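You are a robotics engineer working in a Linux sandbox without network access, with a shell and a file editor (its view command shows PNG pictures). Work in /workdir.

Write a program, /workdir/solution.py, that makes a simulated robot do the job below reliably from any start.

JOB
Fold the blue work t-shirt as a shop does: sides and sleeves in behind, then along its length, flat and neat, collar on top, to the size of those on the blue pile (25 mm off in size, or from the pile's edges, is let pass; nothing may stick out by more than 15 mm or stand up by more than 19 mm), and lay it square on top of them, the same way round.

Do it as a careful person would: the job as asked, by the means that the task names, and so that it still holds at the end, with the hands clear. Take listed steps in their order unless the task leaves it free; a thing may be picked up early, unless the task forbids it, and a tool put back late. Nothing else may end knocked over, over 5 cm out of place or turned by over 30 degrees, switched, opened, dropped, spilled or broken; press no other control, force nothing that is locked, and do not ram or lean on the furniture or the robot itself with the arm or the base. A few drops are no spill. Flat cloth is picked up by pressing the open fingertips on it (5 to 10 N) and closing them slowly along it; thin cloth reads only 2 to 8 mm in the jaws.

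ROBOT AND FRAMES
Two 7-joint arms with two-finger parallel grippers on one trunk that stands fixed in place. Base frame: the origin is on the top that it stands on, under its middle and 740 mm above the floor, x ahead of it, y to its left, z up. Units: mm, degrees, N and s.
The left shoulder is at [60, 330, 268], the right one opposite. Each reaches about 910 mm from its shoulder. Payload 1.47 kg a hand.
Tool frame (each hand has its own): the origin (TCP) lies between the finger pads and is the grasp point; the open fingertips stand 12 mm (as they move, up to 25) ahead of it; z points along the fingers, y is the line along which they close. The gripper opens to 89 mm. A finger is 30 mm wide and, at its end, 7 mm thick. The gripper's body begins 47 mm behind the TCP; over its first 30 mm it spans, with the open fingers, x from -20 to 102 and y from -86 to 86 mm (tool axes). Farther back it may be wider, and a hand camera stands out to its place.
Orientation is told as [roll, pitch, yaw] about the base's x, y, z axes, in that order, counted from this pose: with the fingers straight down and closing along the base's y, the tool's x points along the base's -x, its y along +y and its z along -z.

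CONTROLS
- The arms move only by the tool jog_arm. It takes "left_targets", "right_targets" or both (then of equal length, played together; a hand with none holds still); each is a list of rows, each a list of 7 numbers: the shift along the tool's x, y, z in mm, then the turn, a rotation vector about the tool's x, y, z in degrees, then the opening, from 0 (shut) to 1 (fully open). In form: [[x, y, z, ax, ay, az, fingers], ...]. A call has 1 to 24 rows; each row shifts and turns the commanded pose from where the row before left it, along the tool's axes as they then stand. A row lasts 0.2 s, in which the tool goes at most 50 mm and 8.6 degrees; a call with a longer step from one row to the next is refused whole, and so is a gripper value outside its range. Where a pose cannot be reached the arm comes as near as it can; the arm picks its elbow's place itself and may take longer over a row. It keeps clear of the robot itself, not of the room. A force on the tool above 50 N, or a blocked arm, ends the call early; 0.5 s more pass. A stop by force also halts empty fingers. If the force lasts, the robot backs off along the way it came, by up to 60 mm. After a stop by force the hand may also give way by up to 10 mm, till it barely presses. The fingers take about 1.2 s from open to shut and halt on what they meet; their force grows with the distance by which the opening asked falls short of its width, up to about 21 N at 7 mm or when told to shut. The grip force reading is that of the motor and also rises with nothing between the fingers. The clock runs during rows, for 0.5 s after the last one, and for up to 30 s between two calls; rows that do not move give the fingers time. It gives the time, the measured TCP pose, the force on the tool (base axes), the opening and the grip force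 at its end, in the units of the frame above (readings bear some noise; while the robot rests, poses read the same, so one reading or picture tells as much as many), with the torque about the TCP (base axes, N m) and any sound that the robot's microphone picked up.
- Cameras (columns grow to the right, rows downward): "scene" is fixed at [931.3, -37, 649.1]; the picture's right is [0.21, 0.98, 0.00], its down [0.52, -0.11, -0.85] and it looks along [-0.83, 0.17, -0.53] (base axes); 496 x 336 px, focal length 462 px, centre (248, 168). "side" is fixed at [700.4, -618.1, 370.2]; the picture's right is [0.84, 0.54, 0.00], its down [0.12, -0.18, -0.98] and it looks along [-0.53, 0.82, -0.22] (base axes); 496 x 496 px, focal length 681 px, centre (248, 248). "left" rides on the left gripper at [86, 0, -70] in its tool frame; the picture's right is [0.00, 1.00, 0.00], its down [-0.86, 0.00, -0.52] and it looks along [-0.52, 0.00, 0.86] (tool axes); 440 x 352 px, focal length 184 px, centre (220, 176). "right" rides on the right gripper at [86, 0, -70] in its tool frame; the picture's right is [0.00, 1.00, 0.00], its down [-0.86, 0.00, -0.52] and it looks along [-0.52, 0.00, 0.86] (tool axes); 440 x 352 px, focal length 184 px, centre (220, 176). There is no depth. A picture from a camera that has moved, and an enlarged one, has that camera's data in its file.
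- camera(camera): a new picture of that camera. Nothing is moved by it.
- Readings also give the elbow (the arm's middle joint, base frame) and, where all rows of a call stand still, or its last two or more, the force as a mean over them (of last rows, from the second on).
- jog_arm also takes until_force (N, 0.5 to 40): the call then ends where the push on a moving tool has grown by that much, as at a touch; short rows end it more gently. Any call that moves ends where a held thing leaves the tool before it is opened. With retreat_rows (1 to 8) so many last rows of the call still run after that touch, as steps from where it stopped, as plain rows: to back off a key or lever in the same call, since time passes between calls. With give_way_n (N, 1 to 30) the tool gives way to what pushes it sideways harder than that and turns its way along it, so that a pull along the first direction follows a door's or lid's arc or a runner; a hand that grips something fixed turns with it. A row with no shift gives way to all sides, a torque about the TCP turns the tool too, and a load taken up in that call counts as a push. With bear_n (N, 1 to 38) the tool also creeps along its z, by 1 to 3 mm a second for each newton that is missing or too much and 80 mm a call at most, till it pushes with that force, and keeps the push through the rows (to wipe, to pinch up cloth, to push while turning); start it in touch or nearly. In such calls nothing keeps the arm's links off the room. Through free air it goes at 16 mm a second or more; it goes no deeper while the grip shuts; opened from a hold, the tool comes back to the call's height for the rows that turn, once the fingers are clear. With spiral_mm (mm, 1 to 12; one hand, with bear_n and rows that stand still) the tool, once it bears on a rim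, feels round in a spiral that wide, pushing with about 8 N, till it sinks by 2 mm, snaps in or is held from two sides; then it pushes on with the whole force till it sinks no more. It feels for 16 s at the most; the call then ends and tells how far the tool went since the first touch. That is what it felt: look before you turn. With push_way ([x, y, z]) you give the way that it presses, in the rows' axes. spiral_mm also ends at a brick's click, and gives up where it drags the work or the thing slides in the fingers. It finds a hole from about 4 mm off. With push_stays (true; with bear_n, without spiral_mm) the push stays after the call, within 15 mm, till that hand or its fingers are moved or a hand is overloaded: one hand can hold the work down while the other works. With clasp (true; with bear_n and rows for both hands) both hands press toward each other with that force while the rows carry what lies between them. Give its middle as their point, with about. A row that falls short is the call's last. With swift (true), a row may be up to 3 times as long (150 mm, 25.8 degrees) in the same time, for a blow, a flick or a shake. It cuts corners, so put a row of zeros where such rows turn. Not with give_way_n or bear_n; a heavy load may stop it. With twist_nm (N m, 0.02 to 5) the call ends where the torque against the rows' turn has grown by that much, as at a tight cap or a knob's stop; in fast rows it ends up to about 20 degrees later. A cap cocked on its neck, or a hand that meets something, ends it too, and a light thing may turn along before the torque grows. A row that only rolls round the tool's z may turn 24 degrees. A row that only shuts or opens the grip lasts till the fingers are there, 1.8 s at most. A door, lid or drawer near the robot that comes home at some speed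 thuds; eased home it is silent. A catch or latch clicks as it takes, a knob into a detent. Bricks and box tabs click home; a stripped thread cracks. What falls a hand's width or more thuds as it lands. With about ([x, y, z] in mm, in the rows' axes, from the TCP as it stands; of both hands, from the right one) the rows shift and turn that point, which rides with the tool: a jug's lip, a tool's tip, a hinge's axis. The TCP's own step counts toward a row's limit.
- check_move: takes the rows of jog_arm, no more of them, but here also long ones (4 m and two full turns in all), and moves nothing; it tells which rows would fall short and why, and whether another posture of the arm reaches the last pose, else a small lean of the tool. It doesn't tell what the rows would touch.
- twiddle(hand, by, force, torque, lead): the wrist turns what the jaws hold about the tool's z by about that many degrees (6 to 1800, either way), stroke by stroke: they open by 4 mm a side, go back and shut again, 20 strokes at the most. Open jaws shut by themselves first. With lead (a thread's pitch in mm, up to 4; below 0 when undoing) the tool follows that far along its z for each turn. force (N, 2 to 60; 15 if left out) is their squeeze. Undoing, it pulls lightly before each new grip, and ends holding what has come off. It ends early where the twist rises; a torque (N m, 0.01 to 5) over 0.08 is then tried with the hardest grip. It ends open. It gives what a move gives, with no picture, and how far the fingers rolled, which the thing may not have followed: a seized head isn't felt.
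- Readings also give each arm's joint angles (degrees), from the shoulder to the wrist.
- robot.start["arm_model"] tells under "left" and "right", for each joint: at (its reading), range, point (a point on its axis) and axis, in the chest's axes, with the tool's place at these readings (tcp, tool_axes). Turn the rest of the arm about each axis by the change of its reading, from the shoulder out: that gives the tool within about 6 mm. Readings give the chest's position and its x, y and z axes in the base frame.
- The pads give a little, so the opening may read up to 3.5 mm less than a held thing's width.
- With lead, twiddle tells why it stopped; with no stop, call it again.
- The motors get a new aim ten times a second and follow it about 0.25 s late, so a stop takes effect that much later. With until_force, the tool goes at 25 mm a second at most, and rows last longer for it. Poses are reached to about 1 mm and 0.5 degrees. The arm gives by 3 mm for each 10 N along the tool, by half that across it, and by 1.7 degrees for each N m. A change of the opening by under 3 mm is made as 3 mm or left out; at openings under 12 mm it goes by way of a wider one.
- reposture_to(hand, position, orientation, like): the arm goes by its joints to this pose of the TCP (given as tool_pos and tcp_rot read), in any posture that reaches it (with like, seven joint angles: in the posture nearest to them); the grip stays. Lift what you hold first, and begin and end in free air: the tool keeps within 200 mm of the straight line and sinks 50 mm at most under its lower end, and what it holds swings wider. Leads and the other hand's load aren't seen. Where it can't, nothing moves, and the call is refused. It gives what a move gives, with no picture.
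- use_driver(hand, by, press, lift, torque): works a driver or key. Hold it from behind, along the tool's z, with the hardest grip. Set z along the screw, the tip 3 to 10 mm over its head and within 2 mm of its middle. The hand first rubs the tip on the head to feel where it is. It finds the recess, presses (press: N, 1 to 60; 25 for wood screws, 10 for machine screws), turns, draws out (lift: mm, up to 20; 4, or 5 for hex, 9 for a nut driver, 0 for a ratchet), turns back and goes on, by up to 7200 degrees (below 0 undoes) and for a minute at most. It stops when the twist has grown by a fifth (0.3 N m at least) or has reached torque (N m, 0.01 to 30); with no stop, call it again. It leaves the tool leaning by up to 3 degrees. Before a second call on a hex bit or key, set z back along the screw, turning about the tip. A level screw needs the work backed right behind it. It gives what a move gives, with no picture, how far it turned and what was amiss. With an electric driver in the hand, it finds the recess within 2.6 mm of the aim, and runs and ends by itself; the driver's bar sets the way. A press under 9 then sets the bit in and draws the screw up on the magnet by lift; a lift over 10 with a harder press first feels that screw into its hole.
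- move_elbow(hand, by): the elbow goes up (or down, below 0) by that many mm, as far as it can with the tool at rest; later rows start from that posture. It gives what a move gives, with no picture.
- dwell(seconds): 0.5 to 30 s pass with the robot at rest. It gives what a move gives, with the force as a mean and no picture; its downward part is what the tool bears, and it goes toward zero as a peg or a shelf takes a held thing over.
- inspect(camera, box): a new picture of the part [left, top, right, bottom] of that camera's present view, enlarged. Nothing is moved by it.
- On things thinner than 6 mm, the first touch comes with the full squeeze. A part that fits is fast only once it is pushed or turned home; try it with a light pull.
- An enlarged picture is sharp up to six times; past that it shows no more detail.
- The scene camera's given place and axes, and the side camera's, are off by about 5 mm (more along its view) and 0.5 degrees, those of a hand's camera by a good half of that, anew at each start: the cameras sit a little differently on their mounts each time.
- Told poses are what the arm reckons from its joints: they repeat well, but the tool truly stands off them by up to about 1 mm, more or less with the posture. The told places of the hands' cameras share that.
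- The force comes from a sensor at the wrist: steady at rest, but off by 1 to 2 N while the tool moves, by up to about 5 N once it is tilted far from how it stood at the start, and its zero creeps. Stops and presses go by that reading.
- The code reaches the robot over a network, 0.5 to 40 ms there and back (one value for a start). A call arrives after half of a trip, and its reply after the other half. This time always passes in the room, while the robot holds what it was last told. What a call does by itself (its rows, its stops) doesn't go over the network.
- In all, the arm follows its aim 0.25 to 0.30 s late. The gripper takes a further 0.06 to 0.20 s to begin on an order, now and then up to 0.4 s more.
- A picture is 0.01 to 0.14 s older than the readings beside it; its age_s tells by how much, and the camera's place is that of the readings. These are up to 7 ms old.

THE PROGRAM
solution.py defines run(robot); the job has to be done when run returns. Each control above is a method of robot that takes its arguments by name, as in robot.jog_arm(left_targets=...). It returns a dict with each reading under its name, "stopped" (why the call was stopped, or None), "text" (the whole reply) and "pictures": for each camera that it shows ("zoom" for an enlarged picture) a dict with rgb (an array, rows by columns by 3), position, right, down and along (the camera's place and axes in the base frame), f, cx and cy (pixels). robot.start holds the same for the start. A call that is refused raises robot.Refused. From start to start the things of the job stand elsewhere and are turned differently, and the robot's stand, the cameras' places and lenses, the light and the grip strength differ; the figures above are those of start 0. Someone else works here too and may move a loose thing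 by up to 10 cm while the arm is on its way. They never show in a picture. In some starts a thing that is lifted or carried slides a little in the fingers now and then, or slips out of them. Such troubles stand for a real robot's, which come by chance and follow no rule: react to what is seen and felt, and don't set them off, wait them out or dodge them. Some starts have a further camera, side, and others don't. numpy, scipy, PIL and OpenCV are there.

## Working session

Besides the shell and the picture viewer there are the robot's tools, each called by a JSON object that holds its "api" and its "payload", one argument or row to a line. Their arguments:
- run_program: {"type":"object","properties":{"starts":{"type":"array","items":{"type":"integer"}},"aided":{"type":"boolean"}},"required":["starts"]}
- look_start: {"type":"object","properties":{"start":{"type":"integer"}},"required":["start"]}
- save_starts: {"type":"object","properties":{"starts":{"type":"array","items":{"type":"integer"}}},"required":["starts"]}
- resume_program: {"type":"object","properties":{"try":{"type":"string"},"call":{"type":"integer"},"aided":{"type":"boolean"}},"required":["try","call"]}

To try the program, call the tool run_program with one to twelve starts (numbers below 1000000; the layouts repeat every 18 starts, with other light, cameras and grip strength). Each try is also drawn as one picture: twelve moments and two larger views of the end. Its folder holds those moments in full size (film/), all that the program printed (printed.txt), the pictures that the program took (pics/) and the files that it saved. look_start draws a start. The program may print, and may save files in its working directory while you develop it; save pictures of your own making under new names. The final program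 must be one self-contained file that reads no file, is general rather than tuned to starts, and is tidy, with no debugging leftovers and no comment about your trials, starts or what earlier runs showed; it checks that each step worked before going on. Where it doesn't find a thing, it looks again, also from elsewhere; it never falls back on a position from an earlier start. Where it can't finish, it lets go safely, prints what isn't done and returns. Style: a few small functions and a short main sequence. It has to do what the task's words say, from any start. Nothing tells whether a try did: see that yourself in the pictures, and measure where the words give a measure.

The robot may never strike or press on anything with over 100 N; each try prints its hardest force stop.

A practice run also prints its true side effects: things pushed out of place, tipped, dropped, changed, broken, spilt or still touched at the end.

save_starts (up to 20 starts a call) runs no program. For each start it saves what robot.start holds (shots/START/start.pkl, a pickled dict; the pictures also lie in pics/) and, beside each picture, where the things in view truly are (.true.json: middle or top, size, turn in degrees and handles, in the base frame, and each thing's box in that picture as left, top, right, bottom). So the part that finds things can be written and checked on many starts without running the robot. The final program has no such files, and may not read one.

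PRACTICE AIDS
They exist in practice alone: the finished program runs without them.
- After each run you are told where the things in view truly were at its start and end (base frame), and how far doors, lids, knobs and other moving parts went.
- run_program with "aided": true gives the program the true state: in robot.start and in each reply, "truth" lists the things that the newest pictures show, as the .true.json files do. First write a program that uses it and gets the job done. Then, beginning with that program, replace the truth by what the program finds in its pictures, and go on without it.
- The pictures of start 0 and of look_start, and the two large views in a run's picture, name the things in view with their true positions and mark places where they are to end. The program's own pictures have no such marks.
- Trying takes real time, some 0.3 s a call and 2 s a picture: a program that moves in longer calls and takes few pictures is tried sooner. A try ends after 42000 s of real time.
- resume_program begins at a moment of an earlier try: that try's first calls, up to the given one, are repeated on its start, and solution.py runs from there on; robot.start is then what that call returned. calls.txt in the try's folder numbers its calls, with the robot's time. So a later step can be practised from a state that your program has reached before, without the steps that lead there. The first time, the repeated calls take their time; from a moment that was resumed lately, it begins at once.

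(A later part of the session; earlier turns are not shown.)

```bash
cd /workdir/dev; cat src/wrap.py; echo ------; cat src/var.py; echo -----; cat mk.sh; echo ----; cat fake2.py; ls
```

```text
# ---------------------------------------------------------------- development logging
import time as _time, pickle as _pickle
def UV(p): return (BENCH.T@np.array([*p[:3]] if len(p)>2 else [*p,0],float))
def _work(rep):
    w=[x for x in rep.get('truth') or [] if 'work' in x['name']]
    return w[0] if w else None
_A=Arms
class Arms(_A):
    tag=''
    def __init__(s,robot):
        if 'arm_model' not in robot.start: print('no arm model')
        super().__init__(robot); s.t0=_time.time(); s.n=0; s.real=type(robot).__name__!='Fake'
        s.opening={h:(0. if s.state[h+'_gripper_width']<11 else min(1,s.state[h+'_gripper_width']/88.9)) for h in HANDS}
        globals()['_arms']=s
    def log(s,*a):
        if s.real:
            with open('log.txt','a') as f: print(*a,file=f)
        elif s.robot.verbose: print('   #',*a) if not str(a[0])[:1].isdigit() and 'pic' not in str(a[0]) else None
    def call(s,control,**kw):
        try: r=super().call(control,**kw)
        except s.robot.Refused as e:
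            s.log('REFUSED',control,str(e)[:300]); raise
        s.n+=1
        if control in('camera','inspect'):
            w=_work(r); f=[x for x in r.get('truth') or [] if 'folded' in x['name']]
            s.log('   pic',s.n,kw['camera'],*( [[UV(c).round().astype(int).tolist() for c in w['own_corners']+[w['neck']]],'top',w['top_z']] if w else []),*[f"pile{UV(x['centre']).round().astype(int).tolist()}/{x['yaw']-45:.0f}" for x in f])
        else:
            l=s.state
            s.log(f"{s.n} {s.tag} t{l['time']} r{_time.time()-s.t0:.0f}",*[f"|{h[0]} {s.tips(h).round().astype(int).tolist()} F{UV(l[h+'_wrist_force']).round(1).tolist()} w{l[h+'_gripper_width']} q{np.round(l[h+'_joint angles']).astype(int).tolist()}" for h in HANDS], r.get('stopped') or '', r.get('text','')[r.get('text','').find('short')-80:][:200].replace('\n',' ') if 'short' in r.get('text','') else '')
        return r
def _tagged(name):
    f=globals()[name]
    def g(arms,*a,**k):
        old=arms.tag; arms.tag=name
        if not arms.real: arms.robot.tag=name; arms.robot.before(name,*a)
        try: r=f(arms,*a,**k)
        except Trouble as t: arms.log('TROUBLE',name,t); raise
        if not arms.real: arms.robot.after(name,*a); arms.robot.tag=old
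        arms.tag=old
        if name=='find_pile':
            arms.log('PILE',r.origin.round(1),round(r.way-90,1),round(r.width),round(r.length))
            if not a or a[0] is None: _vary(arms,r); arms.home=r
        if name=='push_pile': arms.log('PUSH',np.round(a[1:]))
        if name in STEREO:
            arms.reposture('left',tips_at((750,-100),250,facing(-20)))
            stereo(arms,np.array([250.,-200]),0,0,name[5:9] if name[1]=='o' else 'pat','right',[((u,v),100 if u<200 else 70) for u,v in ((-20,-150),(0,-280),(140,-290),(130,-140),(280,-130),(290,-280),(440,-270),(430,-120),(540,-190))])
        return r
    globals()[name]=g
for _n in 'find_pile find_shirt spread fold_wall_side fold_front_side push_pile lay_on_pile let_go flatten tuck'.split(): _tagged(_n)
STEREO=['fold_front_side']
_carry=carry
def carry(arms,stations,step=48):
    try: return _carry(arms,stations,step)
    finally:
        if arms.tag in SNAP: snap(arms)
_shots=[]
def stereo(arms,centre,rot,base,tag,hand,views):
    Z=[]; old=arms.tag; arms.tag='stereo'
    if not arms.real: arms.robot.tag='stereo'
    for i,(c,yaw) in enumerate(views):
        axes=facing(yaw,31*unit(yaw))
        pose=(np.array([*(c-45*unit(yaw)),base+310])-axes@CAMERA,axes,1)
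        if i==0: arms.reposture(hand,pose); arms.move(**{hand:[pose]})
        else: arms.move(**{hand:[pose]})
        if arms.real:
            r=arms.call('inspect',camera=hand,box=[60,10,380,266]); Z.append({k:np.array(v) for k,v in r['pictures']['zoom'].items()})
    if arms.real:
        w=_work(r); f=[x for x in r.get('truth') or [] if 'folded' in x['name']]
        if base>0: centre=centre-5*unit(rot+90)
        if f and base>0: centre,rot=UV(f[0]['centre'])[:2],f[0]['yaw']-45
        _shots.append(dict(tag=tag,centre=centre,rot=rot,base=base,Z=Z,work=w)); _pickle.dump(_shots,open('stereo.pkl','wb'))
    arms.tag=old
def snap(arms):
    if arms.real:
        for c in ('scene','side'):
            try: arms.call('camera',camera=c)
            except arms.robot.Refused: pass
_check=check_result
def check_result(arms,pile):
    arms.tag='check'
    if not arms.real: arms.robot.tag='check'
    try: return _check(arms,pile)
    finally:
        views=[(pile.at(a,c),-60) for a,c in ((130,70),(130,-70),(10,-70),(10,70),(-100,70),(-100,-70))]
        stereo(arms,pile.origin,pile.way-90,39,'end','left',views)
_flatten=flatten
def flatten(arms,pile):
    views=[(pile.at(a,c),-60) for a,c in ((130,70),(130,-70),(10,-70),(10,70),(-100,70),(-100,-70))]
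    if V.get('laid',1): stereo(arms,pile.origin,pile.way-90,39,'laid','left',views)
    _flatten(arms,pile)
_LAY={0:(699,-64,0),1:(771,-83,9),2:(785,-115,2),3:(797,-101,2),4:(713,-97,3),5:(784,-33,-9),6:(794,-86,18),7:(785,-112,-6),8:(783,-107,-1),9:(801,-135,5),10:(776,-104,-9),11:(769,-88,-6),12:(784,-108,-12),13:(794,-46,-2),14:(776,-94,2),15:(776,-54,1),16:(690,-65,16),17:(769,-37,0)}
def _vary(arms,pile):
    d={k:np.linalg.norm([*(pile.origin-p[:2]),3*(pile.way-90-p[2])]) for k,p in _LAY.items()}; k=min(d,key=d.get)
    if d[k]>12: k=12
    V.update(VAR.get(k,{})); arms.log('LAYOUT',k,V)
SNAP=[]; VAR={}

_drape=drape
def drape(pile,span):
    S=_drape(pile,span); _arms.log('DRAPE span',round(span),[(round(np.degrees(np.arccos(-s['right'][1][2,2]))),round(overreach('right',s['right']))) for s in S]); return S
------
SNAP=[]
VAR={1:dict(hang=10),2:dict(near=74,far=72),3:dict(width=(246,232),wall_line=(108,94)),5:dict(hang=0),
     7:dict(near=74,far=72,hang=10),9:dict(width=(238,236)),10:dict(over=(25,35)),11:dict(width=(246,232),wall_line=(108,94),hang=10)}
-----
#!/bin/bash
cd /workdir/dev; cat "$@" > ../solution.py; python3 -m py_compile ../solution.py && wc -l ../solution.py; rm -rf ../__pycache__
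----
"""fake robot with drawn pictures"""
from fake import *
from v import PILES,cv2
import fake
def U(d): return np.array([np.cos(np.radians(d)),np.sin(np.radians(d))])
def put(poly,o,w): return np.array([o+a*U(w)+b*U(w+90) for a,b in poly])
HEAP=[(0,0),(45,88),(110,95),(105,130),(150,140),(175,185),(400,75),(545,10),(535,-20),(300,-105),(155,-125),(118,-112),(140,-75)]
def shirt(l,r):
    def half(h): return [(-485,232),(-105,232),(-100,300),(20,350),(145,138),(170,90),(187,80),(165,30)] if h is None else [(-485,h),(145,h+8),(170,90),(187,80),(165,30)]
    return half(l)+[(a,-b) for a,b in half(r)[::-1]]
PILE=[(-175,137),(125,137),(150,110),(175,75),(160,0),(175,-75),(150,-110),(125,-137),(-175,-137)]
TEXT=[(-8,-80),(8,-80),(8,80),(-8,80)]
class Fake(fake.Fake):
    put=staticmethod(put); shirt=staticmethod(shirt); TEXT=TEXT
    def __init__(s,n,verbose=True,pile=None):
        super().__init__(n,verbose); u,v,r=pile or PILES.get(n,(780,-40,0)); s.pile=[np.array([u,v],float),r+90]
        t=[x for x in s.start['truth'] if 'work' in x['name']][0]
        ref=np.array([[306,-102],[327,81],[339,0],[133,-120],[102,93],[444,310]],float); cur=np.array([c[:2] for c in t['own_corners']]+[t['neck'][:2],t['corners'][0][:2]])
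        A=ref-ref.mean(0); Bm=cur-cur.mean(0); th=np.arctan2((A[:,0]*Bm[:,1]-A[:,1]*Bm[:,0]).sum(),(A*Bm).sum()); M=np.array([[np.cos(th),-np.sin(th)],[np.sin(th),np.cos(th)]])
        s.cloth=put(HEAP,UV(M@([146,-130]-ref.mean(0))+cur.mean(0)),np.degrees(th)+10.5); s.text=None; s.rel=None
    def jog_arm(s,**kw):
        if s.g['right']==0 and kw.get('right_targets') and kw['right_targets'][0][6]>0:
            s.rel={h:UV((lambda p,R:p+25*R[:,2])(*s.k[h].fk(s.q[h])[:2])) for h in s.k}
        return super().jog_arm(**kw)
    def before(s,name,*a): pass
    def after(s,name,*a):
        if name=='spread': s.w=8; s.o=s.rel['right']+468*U(8)-225*U(98); s.cloth=put(shirt(None,None),s.o,s.w); s.text=put(TEXT,s.o,s.w)
        elif name=='fold_wall_side': s.w=5; s.o=s.rel['right']+472*U(5)-100*U(95); s.cloth=put(shirt(110,None),s.o,s.w); s.text=put(TEXT,s.o,s.w)
        elif name=='fold_front_side': s.o=s.o-48*U(95)+8*U(5); s.w=3.5; s.cloth=put(shirt(124,134),s.o,s.w); s.text=put(TEXT,s.o,s.w)
        elif name=='push_pile':
            al=np.clip(14400*np.radians(a[2])/a[1],-100,100); t=np.degrees(al*a[1]/14400); s.pile=[s.pile[0]+a[1]*U(s.pile[1]+90+t/2),s.pile[1]+t]
        elif name=='lay_on_pile': s.cloth=None; s.text=None
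    def camera(s,camera):
        from lib import project,W
        r=super().camera(camera); p=r['pictures'][camera]
        if camera in s.k:
            U_,V_=np.meshgrid(np.arange(440)+.5,np.arange(352)+.5)
            from lib import backproject
            im=np.full((352,440,3),150,np.uint8)
            for poly,z,col in ((s.cloth,5,(70,110,170)),(s.text,5,(230,230,230)),(put(PILE,*s.pile),36,(70,110,170))):
                if poly is None: continue
                m=np.zeros((1000,1600),np.uint8); cv2.fillPoly(m,[np.int32(poly+[400,500])],1)
                P=UV(backproject(p,np.dstack([U_,V_]),z)); k=cv2.remap(m,np.float32(P[...,0]+400),np.float32(P[...,1]+500),cv2.INTER_NEAREST)>0
                im[k&((P[...,1]>-362))]=col
            p['rgb']=im
        return r
if __name__=='__main__':
    for n in map(int,sys.argv[2:]):
        G={}; exec(open('/workdir/solution.py').read(),G)
        f=Fake(n,int(sys.argv[1])); print('start',n)
        try: G['run'](f)
        except Exception as e:
            import traceback; traceback.print_exc()
        print(round(f.t),f.worst)
ab.py
conv18.py
corners.py
dap.py
dap2.py
e1.py
e2.py
e3.py
fake.py
fake2.py
fin.py
fitctl.py
hm.py
jw.py
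keys.py
lc.py
lg.sh
lib.py
m_left.png
m_right.png
m_scene.png
me.py
mk.sh
mont.py
o.png
o1.png
o2.png
o3.png
reach.py
scan.py
show.sh
sp.py
src
st.py
t1.py
t2.py
tv.py
v.py
wd.py
```

```bash
cd /workdir/dev; sed -n 328,395p src/main.py; cat fake.py
```

```text
def straight_edge(shirt, last, least, most):
    """Aligns the shirt with its edge on the wall's side, up to `last`, and tells how far across that lies."""
    for _ in range(2):
        shirt.align([1], -400, last)
    edge = shirt.side(1, np.linspace(-400, last, 21))
    if not (least < edge.min() and edge.max() < most and shirt.end(-1, 0) < -440):
        raise Trouble('the shirt does not lie as it should after the step before')
    return np.median(edge)


def heap_corners(heap):
    """Where to pinch the sleeve, farthest from the heap's point, and the hem corner beside it; and the heap's way."""
    hull = cv2.convexHull(heap.points.astype(np.float32))[:, 0]
    chords = np.linalg.norm(hull[:, None] - hull, axis=2)
    ends = hull[list(np.unravel_index(chords.argmax(), chords.shape))]
    sleeve, point = sorted(ends, key=lambda end: np.linalg.norm(end - heap.points.mean(0)))
    way = heading(point - sleeve)
    beside = heap.points[(heap.points - sleeve) @ unit(way - 90) > 70]
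    if not (480 < chords.max() < 620 and abs(way) < 50 and len(beside)):
        raise Trouble('no sleeve and hem corner lie free')
    hem = beside[np.argmax(beside @ unit(way - 135))]

    def inside(corner, radius):
        return heap.points[np.linalg.norm(heap.points - corner, axis=1) < radius].mean(0)
    return inside(sleeve, 60) + 6 * unit(way + 90), inside(hem, 42) + 3 * unit(way + 90), way


# ---------------------------------------------------------------- handling cloth

def approach(arms, spots, shirt, pile, swivels, height=120):
    """Brings the hands over their spots, given as (place, axes), and makes sure that the shirt still lies as seen."""
    for hand, (place, axes) in spots.items():
        arms.reposture(hand, tips_at(place, height, axes), swivels[hand])
    for hand, (place, _) in spots.items():
        colours = arms.top_view(hand, 6)
        near = (np.linalg.norm(PLACES - place, axis=-1) < 90) & (colours.min(-1) >= 1) & ~pile.covers(PLACES, 20)
        if np.mean(is_blue(colours)[near] != shirt.mask[near]) > 0.2:
            raise Missed('the shirt has been moved')


def pinch(arms, spots, opening, thickness, force=9):
    """Presses the open fingertips on the cloth and closes them along it, wider if they miss some of its layers."""
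    for wider in (opening, opening + 0.1, opening + 0.2):
        arms.move(step=30, **{hand: [tips_at(place, 60, axes, wider), tips_at(place, 5 + 15 * abs(axes[2, 0]), axes)]
                              for hand, (place, axes) in spots.items()})
        closing = [[0, 0, 0, 0, 0, 0, now] for now in np.linspace(wider, 0, round(wider * 10))]
        arms.rows({hand: closing for hand in spots}, bear_n=force)
        spots = {hand: spot for hand, spot in spots.items() if not arms.holds(hand, thickness)}
        if not spots:
            return
        if wider < opening + 0.15:
            arms.set_fingers(spots, 0.25)
    if not all(arms.holds(hand) for hand in spots):
        raise Missed('the cloth was not caught')


def carry(arms, stations, step=48):
    """Takes the cloth through stations, each a pose for either hand, and tells whether both hands still hold it."""
    arms.follow(step, **{hand: [station[hand] for station in stations] for hand in HANDS})
    return all(arms.holds(hand) for hand in HANDS)


def lift(arms, stations, step=48):
    """Carries the cloth up through stations, and puts it back down if a hand loses it."""
    first = {hand: arms.pose(hand) for hand in HANDS}
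    if not carry(arms, stations, step):
"""kinematic stand-in for the robot"""
import sys; sys.path.insert(0,'/workdir/dev')
from lib import Kin,ori,rpy,Rot,np,pickle,UV
B=Rot.from_euler('z',45,degrees=True).as_matrix()
def segd(a,b,c,d):
    t=np.linspace(0,1,9)[:,None]; P=a+(b-a)*t; e=d-c
    s=np.clip(((P-c)@e)/max(e@e,1e-9),0,1)[:,None]
    return np.linalg.norm(P-(c+e*s),axis=1).min()
def caps(k,q,g):
    p,R,P,A=k.fk(q); w=28+30*g
    off=P[4]-A[4]*((P[4]-P[3])@A[4])
    base=P[0]*[1,1,0]
    return {'col':(base,P[0],63),'sho':(P[1],P[1]-75*A[1],55),'up':(P[1]+.45*(P[2]-P[1]),P[2],52),'up2':(P[1]-85*A[1],P[1]+.5*(P[2]-P[1])-60*A[1],40),'elb':(P[3],P[3]+75*A[3],48),'f2':(P[4]+60*A[5],P[4]+60*A[5]+110*A[4],35),
      'fore':(off,P[4],48),'wri':(P[4]-25*A[5],P[4]+25*A[5],45),'w2':(P[4],P[6],42),'hand':(P[6],p-80*R[:,2],45),
      'body':(p-55*R[:,2]-w*R[:,1],p-55*R[:,2]+w*R[:,1],25),'cam':(p-75*R[:,2],p-75*R[:,2]+88*R[:,0],24),'fing':(p-30*R[:,2],p+12*R[:,2],16)}
POLE=B@[-14,28,0]
class Fake:
    class Refused(Exception): pass
    def __init__(s,n,verbose=True):
        s.start=pickle.load(open(f'/workdir/shots/{n}/start.pkl','rb')); s.n=n
        s.k={h:Kin(s.start,h) for h in ('left','right')}
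        s.q={h:np.array(s.start[h+'_joint angles']) for h in s.k}; s.g={h:1. for h in s.k}
        s.cmd={h:s.k[h].fk(s.q[h])[:2] for h in s.k}; s.t=0; s.verbose=verbose; s.calls=0; s.tag=''; s.worst={}; s.hist=[]
        import json,glob
        T={}
        for f in glob.glob(f'/workdir/shots/{n}/pics/*.true.json'):
            for t in json.load(open(f))['things']: T[(t['name'],tuple(t['centre']))]=t
        s.start['truth']=list(T.values()); s.reset()
    def reset(s): s.m={'wall':(1e9,''),'back':(1e9,''),'arms':(1e9,''),'self':(1e9,''),'pole':(1e9,''),'lim':(1e9,''),'short':(0,'')}
    def low(s,k,v,t):
        if v<s.m[k][0]: s.m[k]=(v,t)
    def check(s):
        C={h:caps(s.k[h],s.q[h],s.g[h]) for h in s.k}
        s.hist.append((s.tag,{h:s.q[h].copy() for h in s.k},dict(s.g)))
        for n,(a,b,r) in C['left'].items(): s.low('wall',425-max(UV(a)[1],UV(b)[1])-r,n)
        for n,(a,b,r) in C['right'].items(): s.low('back',450+min(UV(a)[0],UV(b)[0])-r,n)
        for n,(a,b,r) in C['left'].items():
            for n2,(c,d,r2) in C['right'].items():
                if np.linalg.norm(a+b-c-d)<900: s.low('arms',segd(a,b,c,d)-r-r2,f'L{n}-R{n2}')
        for h in C:
            for n in ('wri','w2','hand','body','cam','fing'):
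                for n2 in ('col','sho','up'):
                    a,b,r=C[h][n]; c,d,r2=C[h][n2]; s.low('self',segd(a,b,c,d)-r-r2,f'{h[0]} {n}-{n2}')
            for n,(a,b,r) in C[h].items():
                s.low('pole',segd(a,b,POLE,POLE+[0,0,900])-20-r+(45 if n in('f2','elb','fore','up','up2') else 0),f'{h[0]} {n}')
            d=np.minimum(s.q[h]-s.k[h].lim[:,0],s.k[h].lim[:,1]-s.q[h]); s.low('lim',d.min(),f'{h[0]} J{d.argmin()+1}')
    def reply(s,name):
        s.calls+=1; r={'stopped':None,'time':round(s.t,1),'text':'','pictures':{},'truth':s.start['truth']}
        for h in s.k:
            p,R,P,A=s.k[h].fk(s.q[h])
            r.update({h+'_tool_pos':p,h+'_tcp_rot':rpy(R),h+'_gripper_width':max(13 if s.tag in ('e2','lay_on_pile','fold_length') else 4.0,s.g[h]*88.9),h+'_wrist_force':[0,0,0],h+'_joint angles':s.q[h].round(1).tolist(),h+'_elbow':P[3],h+'_grasp_force':0})
        if name:
            bad={k:v for k,v in s.m.items() if v[0]<{'wall':30,'back':-100,'arms':20,'self':12,'pole':33,'lim':1.5,'short':-3}[k]}
            for k,v in s.m.items():
                if v[0]<s.worst.get(k,(1e9,))[0]: s.worst[k]=(round(v[0]),v[1],s.tag)
            if s.verbose>1 or (s.verbose and bad):
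                print(f'{s.calls:3d} {s.t:5.1f} {s.tag:10s}',*[f"{h[0]}{np.round(B.T@r[h+'_tool_pos']).astype(int).tolist()} q{np.round(s.q[h]).astype(int).tolist()}" for h in s.k],*[f'!{k} {v[0]:.0f} {v[1]}' for k,v in bad.items()])
        s.reset(); return r
    def jog_arm(s,left_targets=None,right_targets=None,**kw):
        T={h:t for h,t in (('left',left_targets),('right',right_targets)) if t}
        n=len(next(iter(T.values()))); assert 1<=n<=24 and all(len(t)==n for t in T.values())
        f=3 if kw.get('swift') else 1
        for i in range(n):
            for h,t in T.items():
                r=np.array(t[i]); assert np.linalg.norm(r[:3])<=50*f and np.linalg.norm(r[3:6])<=8.6*f and 0<=r[6]<=1,r
                for _ in range(2):
                    p,R=s.cmd[h]; s.cmd[h]=(p+R@r[:3]/2,R)
                    R2=R@Rot.from_rotvec(r[3:6]*(_+1)/2,degrees=True).as_matrix()
                    s.q[h],ok=s.k[h].ik(s.cmd[h][0],R2,s.q[h],25,0)
                s.cmd[h]=(s.cmd[h][0],R2); s.g[h]=r[6]
                s.low('short',-np.linalg.norm(s.k[h].fk(s.q[h])[0]-s.cmd[h][0]),h)
            s.check()
        s.t+=.2*n+.5+(2.3 if 'bear_n' in kw else 0)
        for h in T: s.cmd[h]=s.k[h].fk(s.q[h])[:2]
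        return s.reply('jog')
    def reposture_to(s,hand,position,orientation,like):
        s.q[hand],ok=s.k[hand].ik(np.array(position),ori(*orientation),like,200); assert ok
        s.cmd[hand]=s.k[hand].fk(s.q[hand])[:2]; s.t+=2.2; s.check(); return s.reply('rep')
    def move_elbow(s,hand,by):
        k=s.k[hand]; p,R=s.cmd[hand]; q=s.q[hand]; z0=k.fk(q)[2][3][2]; q0=q.copy()
        for it in range(150):
            pc,Rc,P,A=k.fk(q); J=np.vstack([np.cross(A,pc-P).T/250,A.T]); n=np.linalg.svd(J)[2][-1]
            g=sum(n[i]*np.cross(A[i],P[3]-P[i])[2] for i in range(3))*np.sign(by)
            q2,ok=k.ik(p,R,q+np.sign(g)*n*3,20,0)
            z=k.fk(q2)[2][3][2]
            if not ok or (z-P[3][2])*np.sign(by)<0.6 or abs(z-z0)>abs(by): break
            q=q2; s.q[hand]=q
            if it%4==0: s.check()
        s.check(); s.t+=1+np.abs(q-q0).max()/60; return s.reply('elbow')
    def dwell(s,seconds): s.t+=seconds; return s.reply('')
    def camera(s,camera):
        r=s.reply('')
        if camera in s.k:
            p,R=s.k[camera].fk(s.q[camera])[:2]
            pic={'position':p+R@[86,0,-70],'right':R@[0,1,0],'down':R@[-.857,0,-.516],'along':R@[-.516,0,.857],'f':184,'cx':220,'cy':176,'rgb':np.zeros((352,440,3),np.uint8)}
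        else: pic=s.start['pictures'][camera]
        r['pictures']={camera:pic}; return r
    def inspect(s,camera,box):
        r=s.camera(camera); r['pictures']={'zoom':r['pictures'][camera]}; return r
```

```bash
cd /workdir/dev; cat me.py; echo ----; cat hm.py; echo; echo ---; cat lc.py; ls ../runs | tail -30; ls ../runs/024_start198; grep -n "short" ../runs/024_*/log.txt | cut -c1-60,200-520 | head -40
```

```text
"""me.py run [tag]: outline of the finished package in the pile's frame"""
from hm import *
def outline(S,z=50):
    pile=(*S['centre'],S['rot']); half=(220,240); Z=[nofingers(p) for p in S['Z']]
    X,Y=np.meshgrid(np.arange(-half[0],half[0],1.),np.arange(half[1],-half[1],-1.))
    a=np.radians(pile[2]); best=np.full(X.shape,1e9); col=np.zeros(X.shape+(3,),np.float32)
    for p in Z:
        im=pileview(dict(p,rgb=p['rgb'].astype(np.float32)),pile,z,1.,half,False)
        d=UV(p['position'])[:2]-S['centre']; cx,cy=d@(np.cos(a),np.sin(a)),d@(-np.sin(a),np.cos(a))
        dist=np.hypot(X-cx,Y-cy)+1e4*(cv2.erode(im.sum(-1),np.ones((5,5)))<3); k=dist<best; col[k]=im[k]; best[k]=dist[k]
    f=cv2.GaussianBlur(col,(0,0),1); blue=(f[...,2]-f[...,0])>.16*(f[...,2]+f[...,0]+40)
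    lab,_=ndimage.label(ndimage.binary_opening(blue,iterations=3)); m=ndimage.binary_fill_holes(lab==1+np.argmax(np.bincount(lab.ravel())[1:]))
    return col,m,X,Y
if __name__=='__main__':
    tag=sys.argv[2] if len(sys.argv)>2 else 'end'; ims=[];names=[]
    for r in sorted(glob.glob(f'/workdir/runs/{int(sys.argv[1]):03d}_*/stereo.pkl'),key=lambda r:int(r.split('start')[-1].split('/')[0])):
        s=r.split('start')[-1].split('/')[0]
        for S in pickle.load(open(r,'rb')):
            if S['tag']!=tag: continue
            col,m,X,Y=outline(S); x,y=X[m],Y[m]; a=np.radians(S['rot']); w=S['work']
            o=f"{s:4s} W{x.max()-x.min():.0f} [{x.min():.0f},{x.max():.0f}] L{y.max()-y.min():.0f} [{y.min():.0f},{y.max():.0f}] |"
            for yy in (-155,-90,-20,50,110):
                k=np.abs(y-yy)<3; o+=f" {x[k].min():.0f}/{x[k].max():.0f}"
            o+=' | fold'+''.join(f" {y[np.abs(x-xx)<3].min():.0f}" for xx in (-100,0,100))
            if w:
                K=[UV(k[:2])-S['centre'] for k in w['corners']+[w['neck']]]
                o+=' |'+''.join(f" ({d@(np.cos(a),np.sin(a)):.0f},{d@(-np.sin(a),np.cos(a)):.0f})" for d in K)+f" top {w['top_z']-39:.0f}"
            print(o); im=np.clip(col*1.3,0,255).astype(np.uint8); cv2.rectangle(im,(220-143,240-186),(220+143,240+186),(255,255,255),1); ims.append(im); names.append(s)
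    sheet(ims,4,440,names=names,asp=480/440,gain=1)
----
"""hm.py run starts... : stereo height maps of the finished package"""
from v import *
import re
from scipy import ndimage
def truthpile(r):
    L=[l for l in open(r+'/log.txt') if 'pile[' in l]; m=re.search(r'pile\[(-?\d+), (-?\d+), 29\]/(-?\d+)',L[-1]); return tuple(map(int,m.groups()))
def heightmap(Z,pile,res=1.0,half=(190,220),zs=np.arange(-4,115,1.5),win=9):
    views=[dict(p,rgb=p['rgb'].astype(np.float32).mean(-1)) for p in Z]
    cost=[]
    for z in zs:
        ims=[pileview(p,pile,z,res,half,False) for p in views]; ok=[i>3 for i in ims]
        hs=[]
        for i in ims:
            h=cv2.GaussianBlur(i,(0,0),0.8)-cv2.GaussianBlur(i,(0,0),4); hs.append(h/np.sqrt(cv2.GaussianBlur(h*h,(0,0),4)+0.3))
        num=0;den=0
        for a in range(len(ims)):
            for b in range(a):
                w=cv2.erode((ok[a]&ok[b]).astype(np.uint8),np.ones((13,13))).astype(np.float32)
                num=num+hs[a]*hs[b]*w; den=den+w
        cost.append(cv2.GaussianBlur(num/np.maximum(den,1),(0,0),win/2.5))
    C=np.array(cost)
    # semi-global smoothing
    def sgm(C,axis):
        C=np.moveaxis(C,axis,1); out=np.zeros_like(C)
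        for rng in (range(C.shape[1]),range(C.shape[1]-1,-1,-1)):
            prev=None
            for i in rng:
                c=C[:,i]
                if prev is not None:
                    m=prev.max(0); nb=np.maximum(np.vstack([prev[1:],prev[-1:]]),np.vstack([prev[:1],prev[:-1]]))
                    c=c+np.maximum(np.maximum(prev,nb-0.25),m-4)-m
                out[:,i]+=c; prev=c
        return np.moveaxis(out,1,axis)
    S=sgm(C,1)+sgm(C,2)
    H=ndimage.median_filter(zs[S.argmax(0)],7)
    cols=[]
    u,v,rot=pile; a=np.radians(rot)
    X,Y=np.meshgrid(np.arange(-half[0],half[0],res),np.arange(half[1],-half[1],-res))
    U=u+X*np.cos(a)-Y*np.sin(a); V=v+X*np.sin(a)+Y*np.cos(a)
    P=np.stack([(U-V)*S2,(U+V)*S2,H],-1); best=np.full(H.shape,1e9); col=np.zeros(H.shape+(3,),np.uint8)
    for p in Z:
        uv=np.nan_to_num(project(p,P),nan=-99).astype(np.float32)-.5
        im=cv2.remap(p['rgb'],uv[...,0],uv[...,1],cv2.INTER_CUBIC); d=np.linalg.norm(P-p['position'],axis=-1)+1e4*(cv2.erode(im.sum(-1).astype(np.float32),np.ones((5,5)))<12)
        k=d<best; col[k]=im[k]; best[k]=d[k]
    return H,col,X,Y
def nofingers(p):
    im=p['rgb'].copy(); f=cv2.GaussianBlur(im.astype(np.float32),(0,0),1.5); h=im.shape[0]
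    blue=(f[...,2]-f[...,0])>.16*(f[...,2]+f[...,0]+40)
    m=~blue&(f.max(-1)<95); m[:int(h*.66)]=0
    m=ndimage.binary_dilation(ndimage.binary_opening(m,iterations=3),iterations=12); im=np.maximum(im,1); im[m]=0
    return dict(p,rgb=im,mask=m)
def job(a):
    name,S=a; Z=[nofingers(p) for p in S['Z']]; base=S['base']; pile=(*S['centre'],S['rot'])
    half=(190,220) if base>0 else (400,210); res=1.25
    H,col,X,Y=heightmap(Z,pile,res,half,zs=np.arange(-4,base+(70 if base>0 else 52),1.5))
    f=col.astype(float); blue=(f[...,2]-f[...,0])>.16*(f[...,2]+f[...,0]+40); blue=ndimage.binary_fill_holes(ndimage.binary_opening(blue,iterations=2))
    m=blue&(H>base+4); core=ndimage.binary_erosion(m,iterations=8)
    c=cv2.applyColorMap(np.clip((H-base)/50*255,0,255).astype(np.uint8),cv2.COLORMAP_TURBO)[...,::-1].copy(); c[~blue]=0
    col=np.clip(col*1.3,0,255).astype(np.uint8); w=S['work']
    q=lambda x,y:(int((x+half[0])/res),int((half[1]-y)/res))
    if base>0:
        for im in (c,col): cv2.rectangle(im,q(-143,186),q(143,-186),(255,255,255),1)
    K=''
    if w:
        for k in w['own_corners']+[w['neck']]:
            d=UV(k[:2])-S['centre']; a=np.radians(S['rot']); x,y=d@(np.cos(a),np.sin(a)),d@(-np.sin(a),np.cos(a)); cv2.circle(col,q(x,y),3,(255,60,60),-1); K+=f" ({x:.0f},{y:.0f},{k[2]-base:.0f})"
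    return col,c,f"{name} {S['tag']} top {w['top_z']-base if w else 0:.0f} med {np.median(H[core])-base:.0f} p99 {np.percentile(H[core],99)-base:.0f}",K
if __name__=='__main__':
    from multiprocessing import Pool
    J=[]
    for run in sys.argv[1].split(','):
        for r in sorted(glob.glob(f'/workdir/runs/{int(run):03d}_*/stereo.pkl'),key=lambda r:int(r.split('start')[-1].split('/')[0])):
            s=r.split('start')[-1].split('/')[0]
            J+=[(f'{run}/{s}',S) for S in pickle.load(open(r,'rb')) if all((a==s or a==S['tag']) for a in sys.argv[2:3]) or s in sys.argv[2:]]
    cv2.setNumThreads(1)
    R=Pool(2).map(job,J); ims=[];names=[]
    for a,b,n,K in R: ims+=[a,b]; names+=['',n]; print(n,K)
    if J[0][1]['base']>0: sheet(ims,6 if len(J)>2 else 4,304,names=names,asp=352/304,gain=1)
    else: sheet(ims,4,480,names=names,asp=210/400,gain=1)

---
"""lc.py run tag [starts]: compact log of a stage"""
import sys,glob,re
run,tag=int(sys.argv[1]),sys.argv[2]; S=sys.argv[3:] or sorted(r.split('start')[-1] for r in glob.glob(f'/workdir/runs/{run:03d}_*'))
for s in S:
    print('--',s); on=False; last=None
    for l in open(f'/workdir/runs/{run:03d}_start{s}/log.txt'):
        m=re.match(r'(\d+) (\w*) t',l)
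        if m:
            on=any(m.group(2).startswith(t) for t in tag.split(','))
            if on:
                x=re.findall(r'\|. (\[.*?\]) F(\[.*?\]) w([\d.]+) q\[.*?\]',l); rest=l[l.rfind(']')+1:].strip()
                if 'pinch' in sys.argv[0] or True:
                    print(m.group(1),*[f"{a.replace(' ','')} Fz{eval(b)[2]} w{c}" for a,b,c in x],rest[:90])
        elif on and 'pic' in l:
            t=re.search(r'\[\[.*\]\] top [\d.]+',l); t=t.group(0).replace(' ','') if t else None
            if t and t!=last and 'side' not in l: print('    ',t)
            last=t
        elif on: print('  ',l.strip()[:100])
022_start3
022_start4
022_start6
022_start7
022_start8
022_start9
023_start0
023_start1
023_start12
023_start14
023_start15
023_start2
023_start3
023_start4
023_start6
023_start7
023_start8
023_start9
024_start198
024_start199
024_start200
024_start201
024_start202
024_start203
024_start204
024_start205
024_start206
024_start207
024_start208
024_start209
calls.txt
film
film.png
log.txt
pics
printed.txt
solution.py
stereo.pkl
../runs/024_start199/log.txt:101:96 lay_on_pile t182.3 r432111, -26]   reach, approached as far as the arm can: row 16 (row 16: the arm is stretched; short by 13.0 mm and 8.0 degrees) left joints allow a turn about the tool's z of: [240.0, -140.0] right joints allow a t
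../runs/024_start200/log.txt:98:93 lay_on_pile t180.8 r4417 5, -34]   reach, approached as far as the arm can: row 15 (row 15: the arm is stretched; short by 5.0 mm and 2.0 degrees) left joints allow a turn about the tool's z of: [240.0, -140.0] right joints allow a tu
../runs/024_start207/log.txt:48:46 fold_front_side t101.3 r34, -3, 78, -6]  ached as far as the arm can: row 2 (row 2: the arm would meet the robot's body; short by 24.0 mm and 0.0 degrees) left joints allow a turn about the tool's z of: [280.0, -110.0] right joints allow a t
../runs/024_start207/log.txt:54:52 fold_front_side t116.9 r3-4, 59, -6]  ached as far as the arm can: row 1 (row 1: the arm would meet the robot's body; short by 8.0 mm and 0.0 degrees) right joints allow a turn about the tool's z of: [20.0, 0.0] chest position: [0.0, 0.0,
../runs/024_start207/log.txt:56:54 fold_front_side t126.2 r381, -18, 56, 3]  ached as far as the arm can: row 1 (row 1: the arm would meet the robot's body; short by 27.0 mm and 0.0 degrees) left joints allow a turn about the tool's z of: [280.0, -150.0] right joints allow a t
../runs/024_start207/log.txt:57:55 fold_front_side t127.0 r31, -18, 56, 3]  ached as far as the arm can: row 1 (row 1: the arm would meet the robot's body; short by 23.0 mm and 2.0 degrees) left joints allow a turn about the tool's z of: [280.0, -110.0] right joints allow a t
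```

```bash
cd /workdir/dev; cat ../runs/024_start198/printed.txt; python3 me.py 24; sed -n 40,62p ../runs/024_start207/log.txt | cut -c1-330
```

```text
over [ 6. 12. 22. 10.] (array([719.99885879, -72.99162006]), np.float64(-82.2449899081148))
198  W302 [-157,145] L365 [-182,183] | -132/129 -140/129 -143/134 -150/145 -157/145 | fold -176 -180 -177
199  W291 [-139,152] L359 [-179,180] | -134/127 -135/134 -132/138 -135/148 -136/152 | fold -166 -177 -179
200  W280 [-143,137] L362 [-170,192] | -134/126 -135/135 -132/135 -135/131 -142/131 | fold -166 -169 -170
201  W305 [-159,146] L370 [-181,189] | -131/134 -135/137 -145/141 -158/141 -159/145 | fold -180 -180 -178
202  W314 [-153,161] L360 [-178,182] | -135/135 -138/139 -145/145 -151/157 -153/158 | fold -178 -177 -173
203  W289 [-156,133] L375 [-182,193] | -133/131 -140/129 -146/128 -154/132 -156/132 | fold -179 -182 -172
204  W298 [-148,150] L367 [-182,185] | -131/130 -132/131 -135/136 -140/142 -148/147 | fold -177 -182 -179
205  W315 [-161,154] L369 [-187,182] | -131/137 -136/140 -143/142 -157/154 -155/149 | fold -186 -186 -179
206  W290 [-158,132] L369 [-175,194] | -138/129 -136/128 -143/128 -152/131 -158/132 | fold -174 -173 -173
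207  W374 [-169,205] L387 [-202,185] | -157/159 -160/172 -165/194 -167/205 -164/146 | fold -184 -196 -200
208  W300 [-158,142] L366 [-182,184] | -130/133 -133/131 -141/133 -147/138 -157/142 | fold -178 -180 -179
209  W293 [-148,145] L368 [-178,190] | -132/130 -130/130 -139/134 -146/138 -145/144 | fold -178 -176 -170
38 find_shirt t88.2 r3255 |l [554, 104, 315] F[0.7, -0.4, -0.7] w26.7 q[-52, -47, -2, 144, 30, 81, -87] |r [-83, -75, 103] F[0.3, -0.4, 0.1] w27.3 q[87, -44, 19, 168, 19, 58, 46]  
   pic 39 left
40 find_shirt t92.4 r3259 |l [555, 103, 314] F[0.8, -0.5, -0.7] w26.7 q[-52, -47, -2, 144, 30, 81, -87] |r [204, -319, 314] F[-0.1, -0.3, 0.1] w27.3 q[25, -4, -4, 106, 26, 96, -125]  
   pic 41 right
42 fold_front_side t95.5 r3262 |l [555, 103, 314] F[0.6, -0.5, -0.8] w26.7 q[-52, -47, -2, 144, 30, 81, -87] |r [-98, -299, 120] F[0.3, -0.3, 0.2] w27.3 q[40, -52, 0, 170, -3, 87, -7]  
43 fold_front_side t100.2 r3266 |l [523, -265, 120] F[-0.1, -0.6, 0.3] w26.7 q[-6, 16, 24, 113, -8, 53, 70] |r [-97, -299, 120] F[0.4, -0.2, 0.1] w27.3 q[40, -52, 0, 170, -3, 87, -7]  
   pic 44 right
   pic 45 left
46 fold_front_side t101.3 r3268 |l [522, -265, 60] F[0.1, -0.0, 1.0] w39.6 q[-4, 22, 22, 116, -12, 45, 73] |r [-97, -299, 84] F[-0.0, -0.3, 0.7] w39.6 q[40, -48, 0, 174, -3, 78, -6]  ached as far as the arm can: row 2 (row 2: the arm would meet the robot's body; short by 24.0 mm and 0.0 degrees) left joints allow a turn about th
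47 fold_front_side t103.5 r3271 |l [522, -265, 53] F[-0.4, -0.6, 0.2] w0.0 q[-4, 22, 22, 116, -12, 44, 73] |r [-101, -298, 76] F[0.2, -0.4, 0.6] w0.0 q[40, -48, 0, 176, -3, 77, -6]  
48 fold_front_side t104.7 r3272 |l [522, -265, 53] F[-0.3, -0.7, 0.2] w21.9 q[-4, 22, 22, 116, -12, 44, 73] |r [-100, -298, 77] F[0.1, -0.2, 0.7] w21.9 q[40, -48, 0, 176, -3, 77, -6]  
49 fold_front_side t105.9 r3280 |l [523, -266, 5] F[-0.1, -0.6, 0.4] w48.9 q[-2, 28, 20, 117, -15, 37, 75] |r [-98, -299, 11] F[0.1, -0.3, 0.3] w48.9 q[39, -29, 1, 180, -4, 54, -5]  
50 fold_front_side t113.9 r3549 |l [523, -268, 2] F[0.1, -1.1, 8.0] w8.7 q[-2, 28, 19, 117, -15, 37, 75] |r [-98, -299, 8] F[0.4, -1.1, 7.6] w3.3 q[39, -29, 1, 180, -4, 53, -5]  
51 fold_front_side t115.5 r3604 |l [523, -268, 2] F[0.3, -0.8, 8.2] w8.7 q[-2, 28, 19, 117, -15, 37, 75] |r [-98, -299, 8] F[-0.0, -0.7, 2.5] w22.5 q[39, -29, 1, 180, -4, 53, -5]  
52 fold_front_side t116.9 r3647 |l [523, -268, 2] F[0.1, -0.7, 8.1] w8.7 q[-2, 28, 19, 117, -15, 37, 75] |r [-99, -299, 23] F[0.3, -0.6, 0.0] w40.5 q[39, -33, 0, 179, -4, 59, -6]  ached as far as the arm can: row 1 (row 1: the arm would meet the robot's body; short by 8.0 mm and 0.0 degrees) right joints allow a turn about the t
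53 fold_front_side t124.9 r3922 |l [523, -268, 2] F[0.1, -0.8, 8.1] w8.7 q[-2, 28, 19, 117, -15, 37, 75] |r [-105, -299, 8] F[-0.5, -1.5, 10.7] w2.7 q[39, -31, 0, 181, -4, 54, -6]  
54 fold_front_side t126.2 r3970 |l [529, -252, 25] F[-0.7, -0.6, -0.1] w3.6 q[-6, 25, 21, 118, -11, 41, 70] |r [-106, -298, 8] F[0.5, -0.5, 4.2] w2.7 q[53, -32, -20, 181, -18, 56, 3]  ached as far as the arm can: row 1 (row 1: the arm would meet the robot's body; short by 27.0 mm and 0.0 degrees) left joints allow a turn about t
55 fold_front_side t127.0 r3993 |l [529, -218, 58] F[-1.2, -0.4, -0.6] w3.6 q[-9, 17, 22, 122, -7, 45, 68] |r [-106, -298, 8] F[0.6, -0.2, 4.1] w2.7 q[53, -32, -20, 181, -18, 56, 3]  ached as far as the arm can: row 1 (row 1: the arm would meet the robot's body; short by 23.0 mm and 2.0 degrees) left joints allow a turn about th
56 fold_front_side t128.4 r4030 |l [529, -218, 59] F[-0.1, 0.0, 0.0] w26.7 q[-8, 17, 22, 121, -8, 46, 68] |r [-106, -298, 8] F[0.6, -0.3, 4.6] w26.4 q[53, -31, -20, 181, -17, 56, 3]  
57 fold_front_side t129.6 r4050 |l [531, -218, 154] F[-0.4, -0.5, 0.3] w26.7 q[-9, 8, 23, 116, -2, 60, 65] |r [-92, -298, 99] F[0.1, -0.4, 0.3] w26.7 q[54, -49, -14, 172, -12, 82, 2]  
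58  t132.2 r4052 |l [750, -100, 250] F[-0.2, -0.2, 0.2] w26.7 q[-13, 16, -1, 89, 1, 75, 11] |r [-92, -298, 99] F[0.1, -0.4, 0.2] w26.7 q[54, -49, -15, 171, -12, 82, 2]  
59 stereo t135.5 r4055 |l [750, -100, 250] F[-0.1, -0.4, 0.3] w26.7 q[-13, 16, -1, 89, 1, 75, 11] |r [-8, -219, 184] F[0.3, -0.3, 0.0] w26.7 q[25, -52, 0, 163, 26, 86, -126]  
60 stereo t136.9 r4056 |l [750, -100, 250] F[-0.1, -0.4, 0.4] w26.7 q[-13, 16, -1, 89, 1, 75, 11] |r [-8, -218, 184] F[0.2, 0.2, 0.4] w79.5 q[25, -51, -1, 163, 26, 86, -126]  
```

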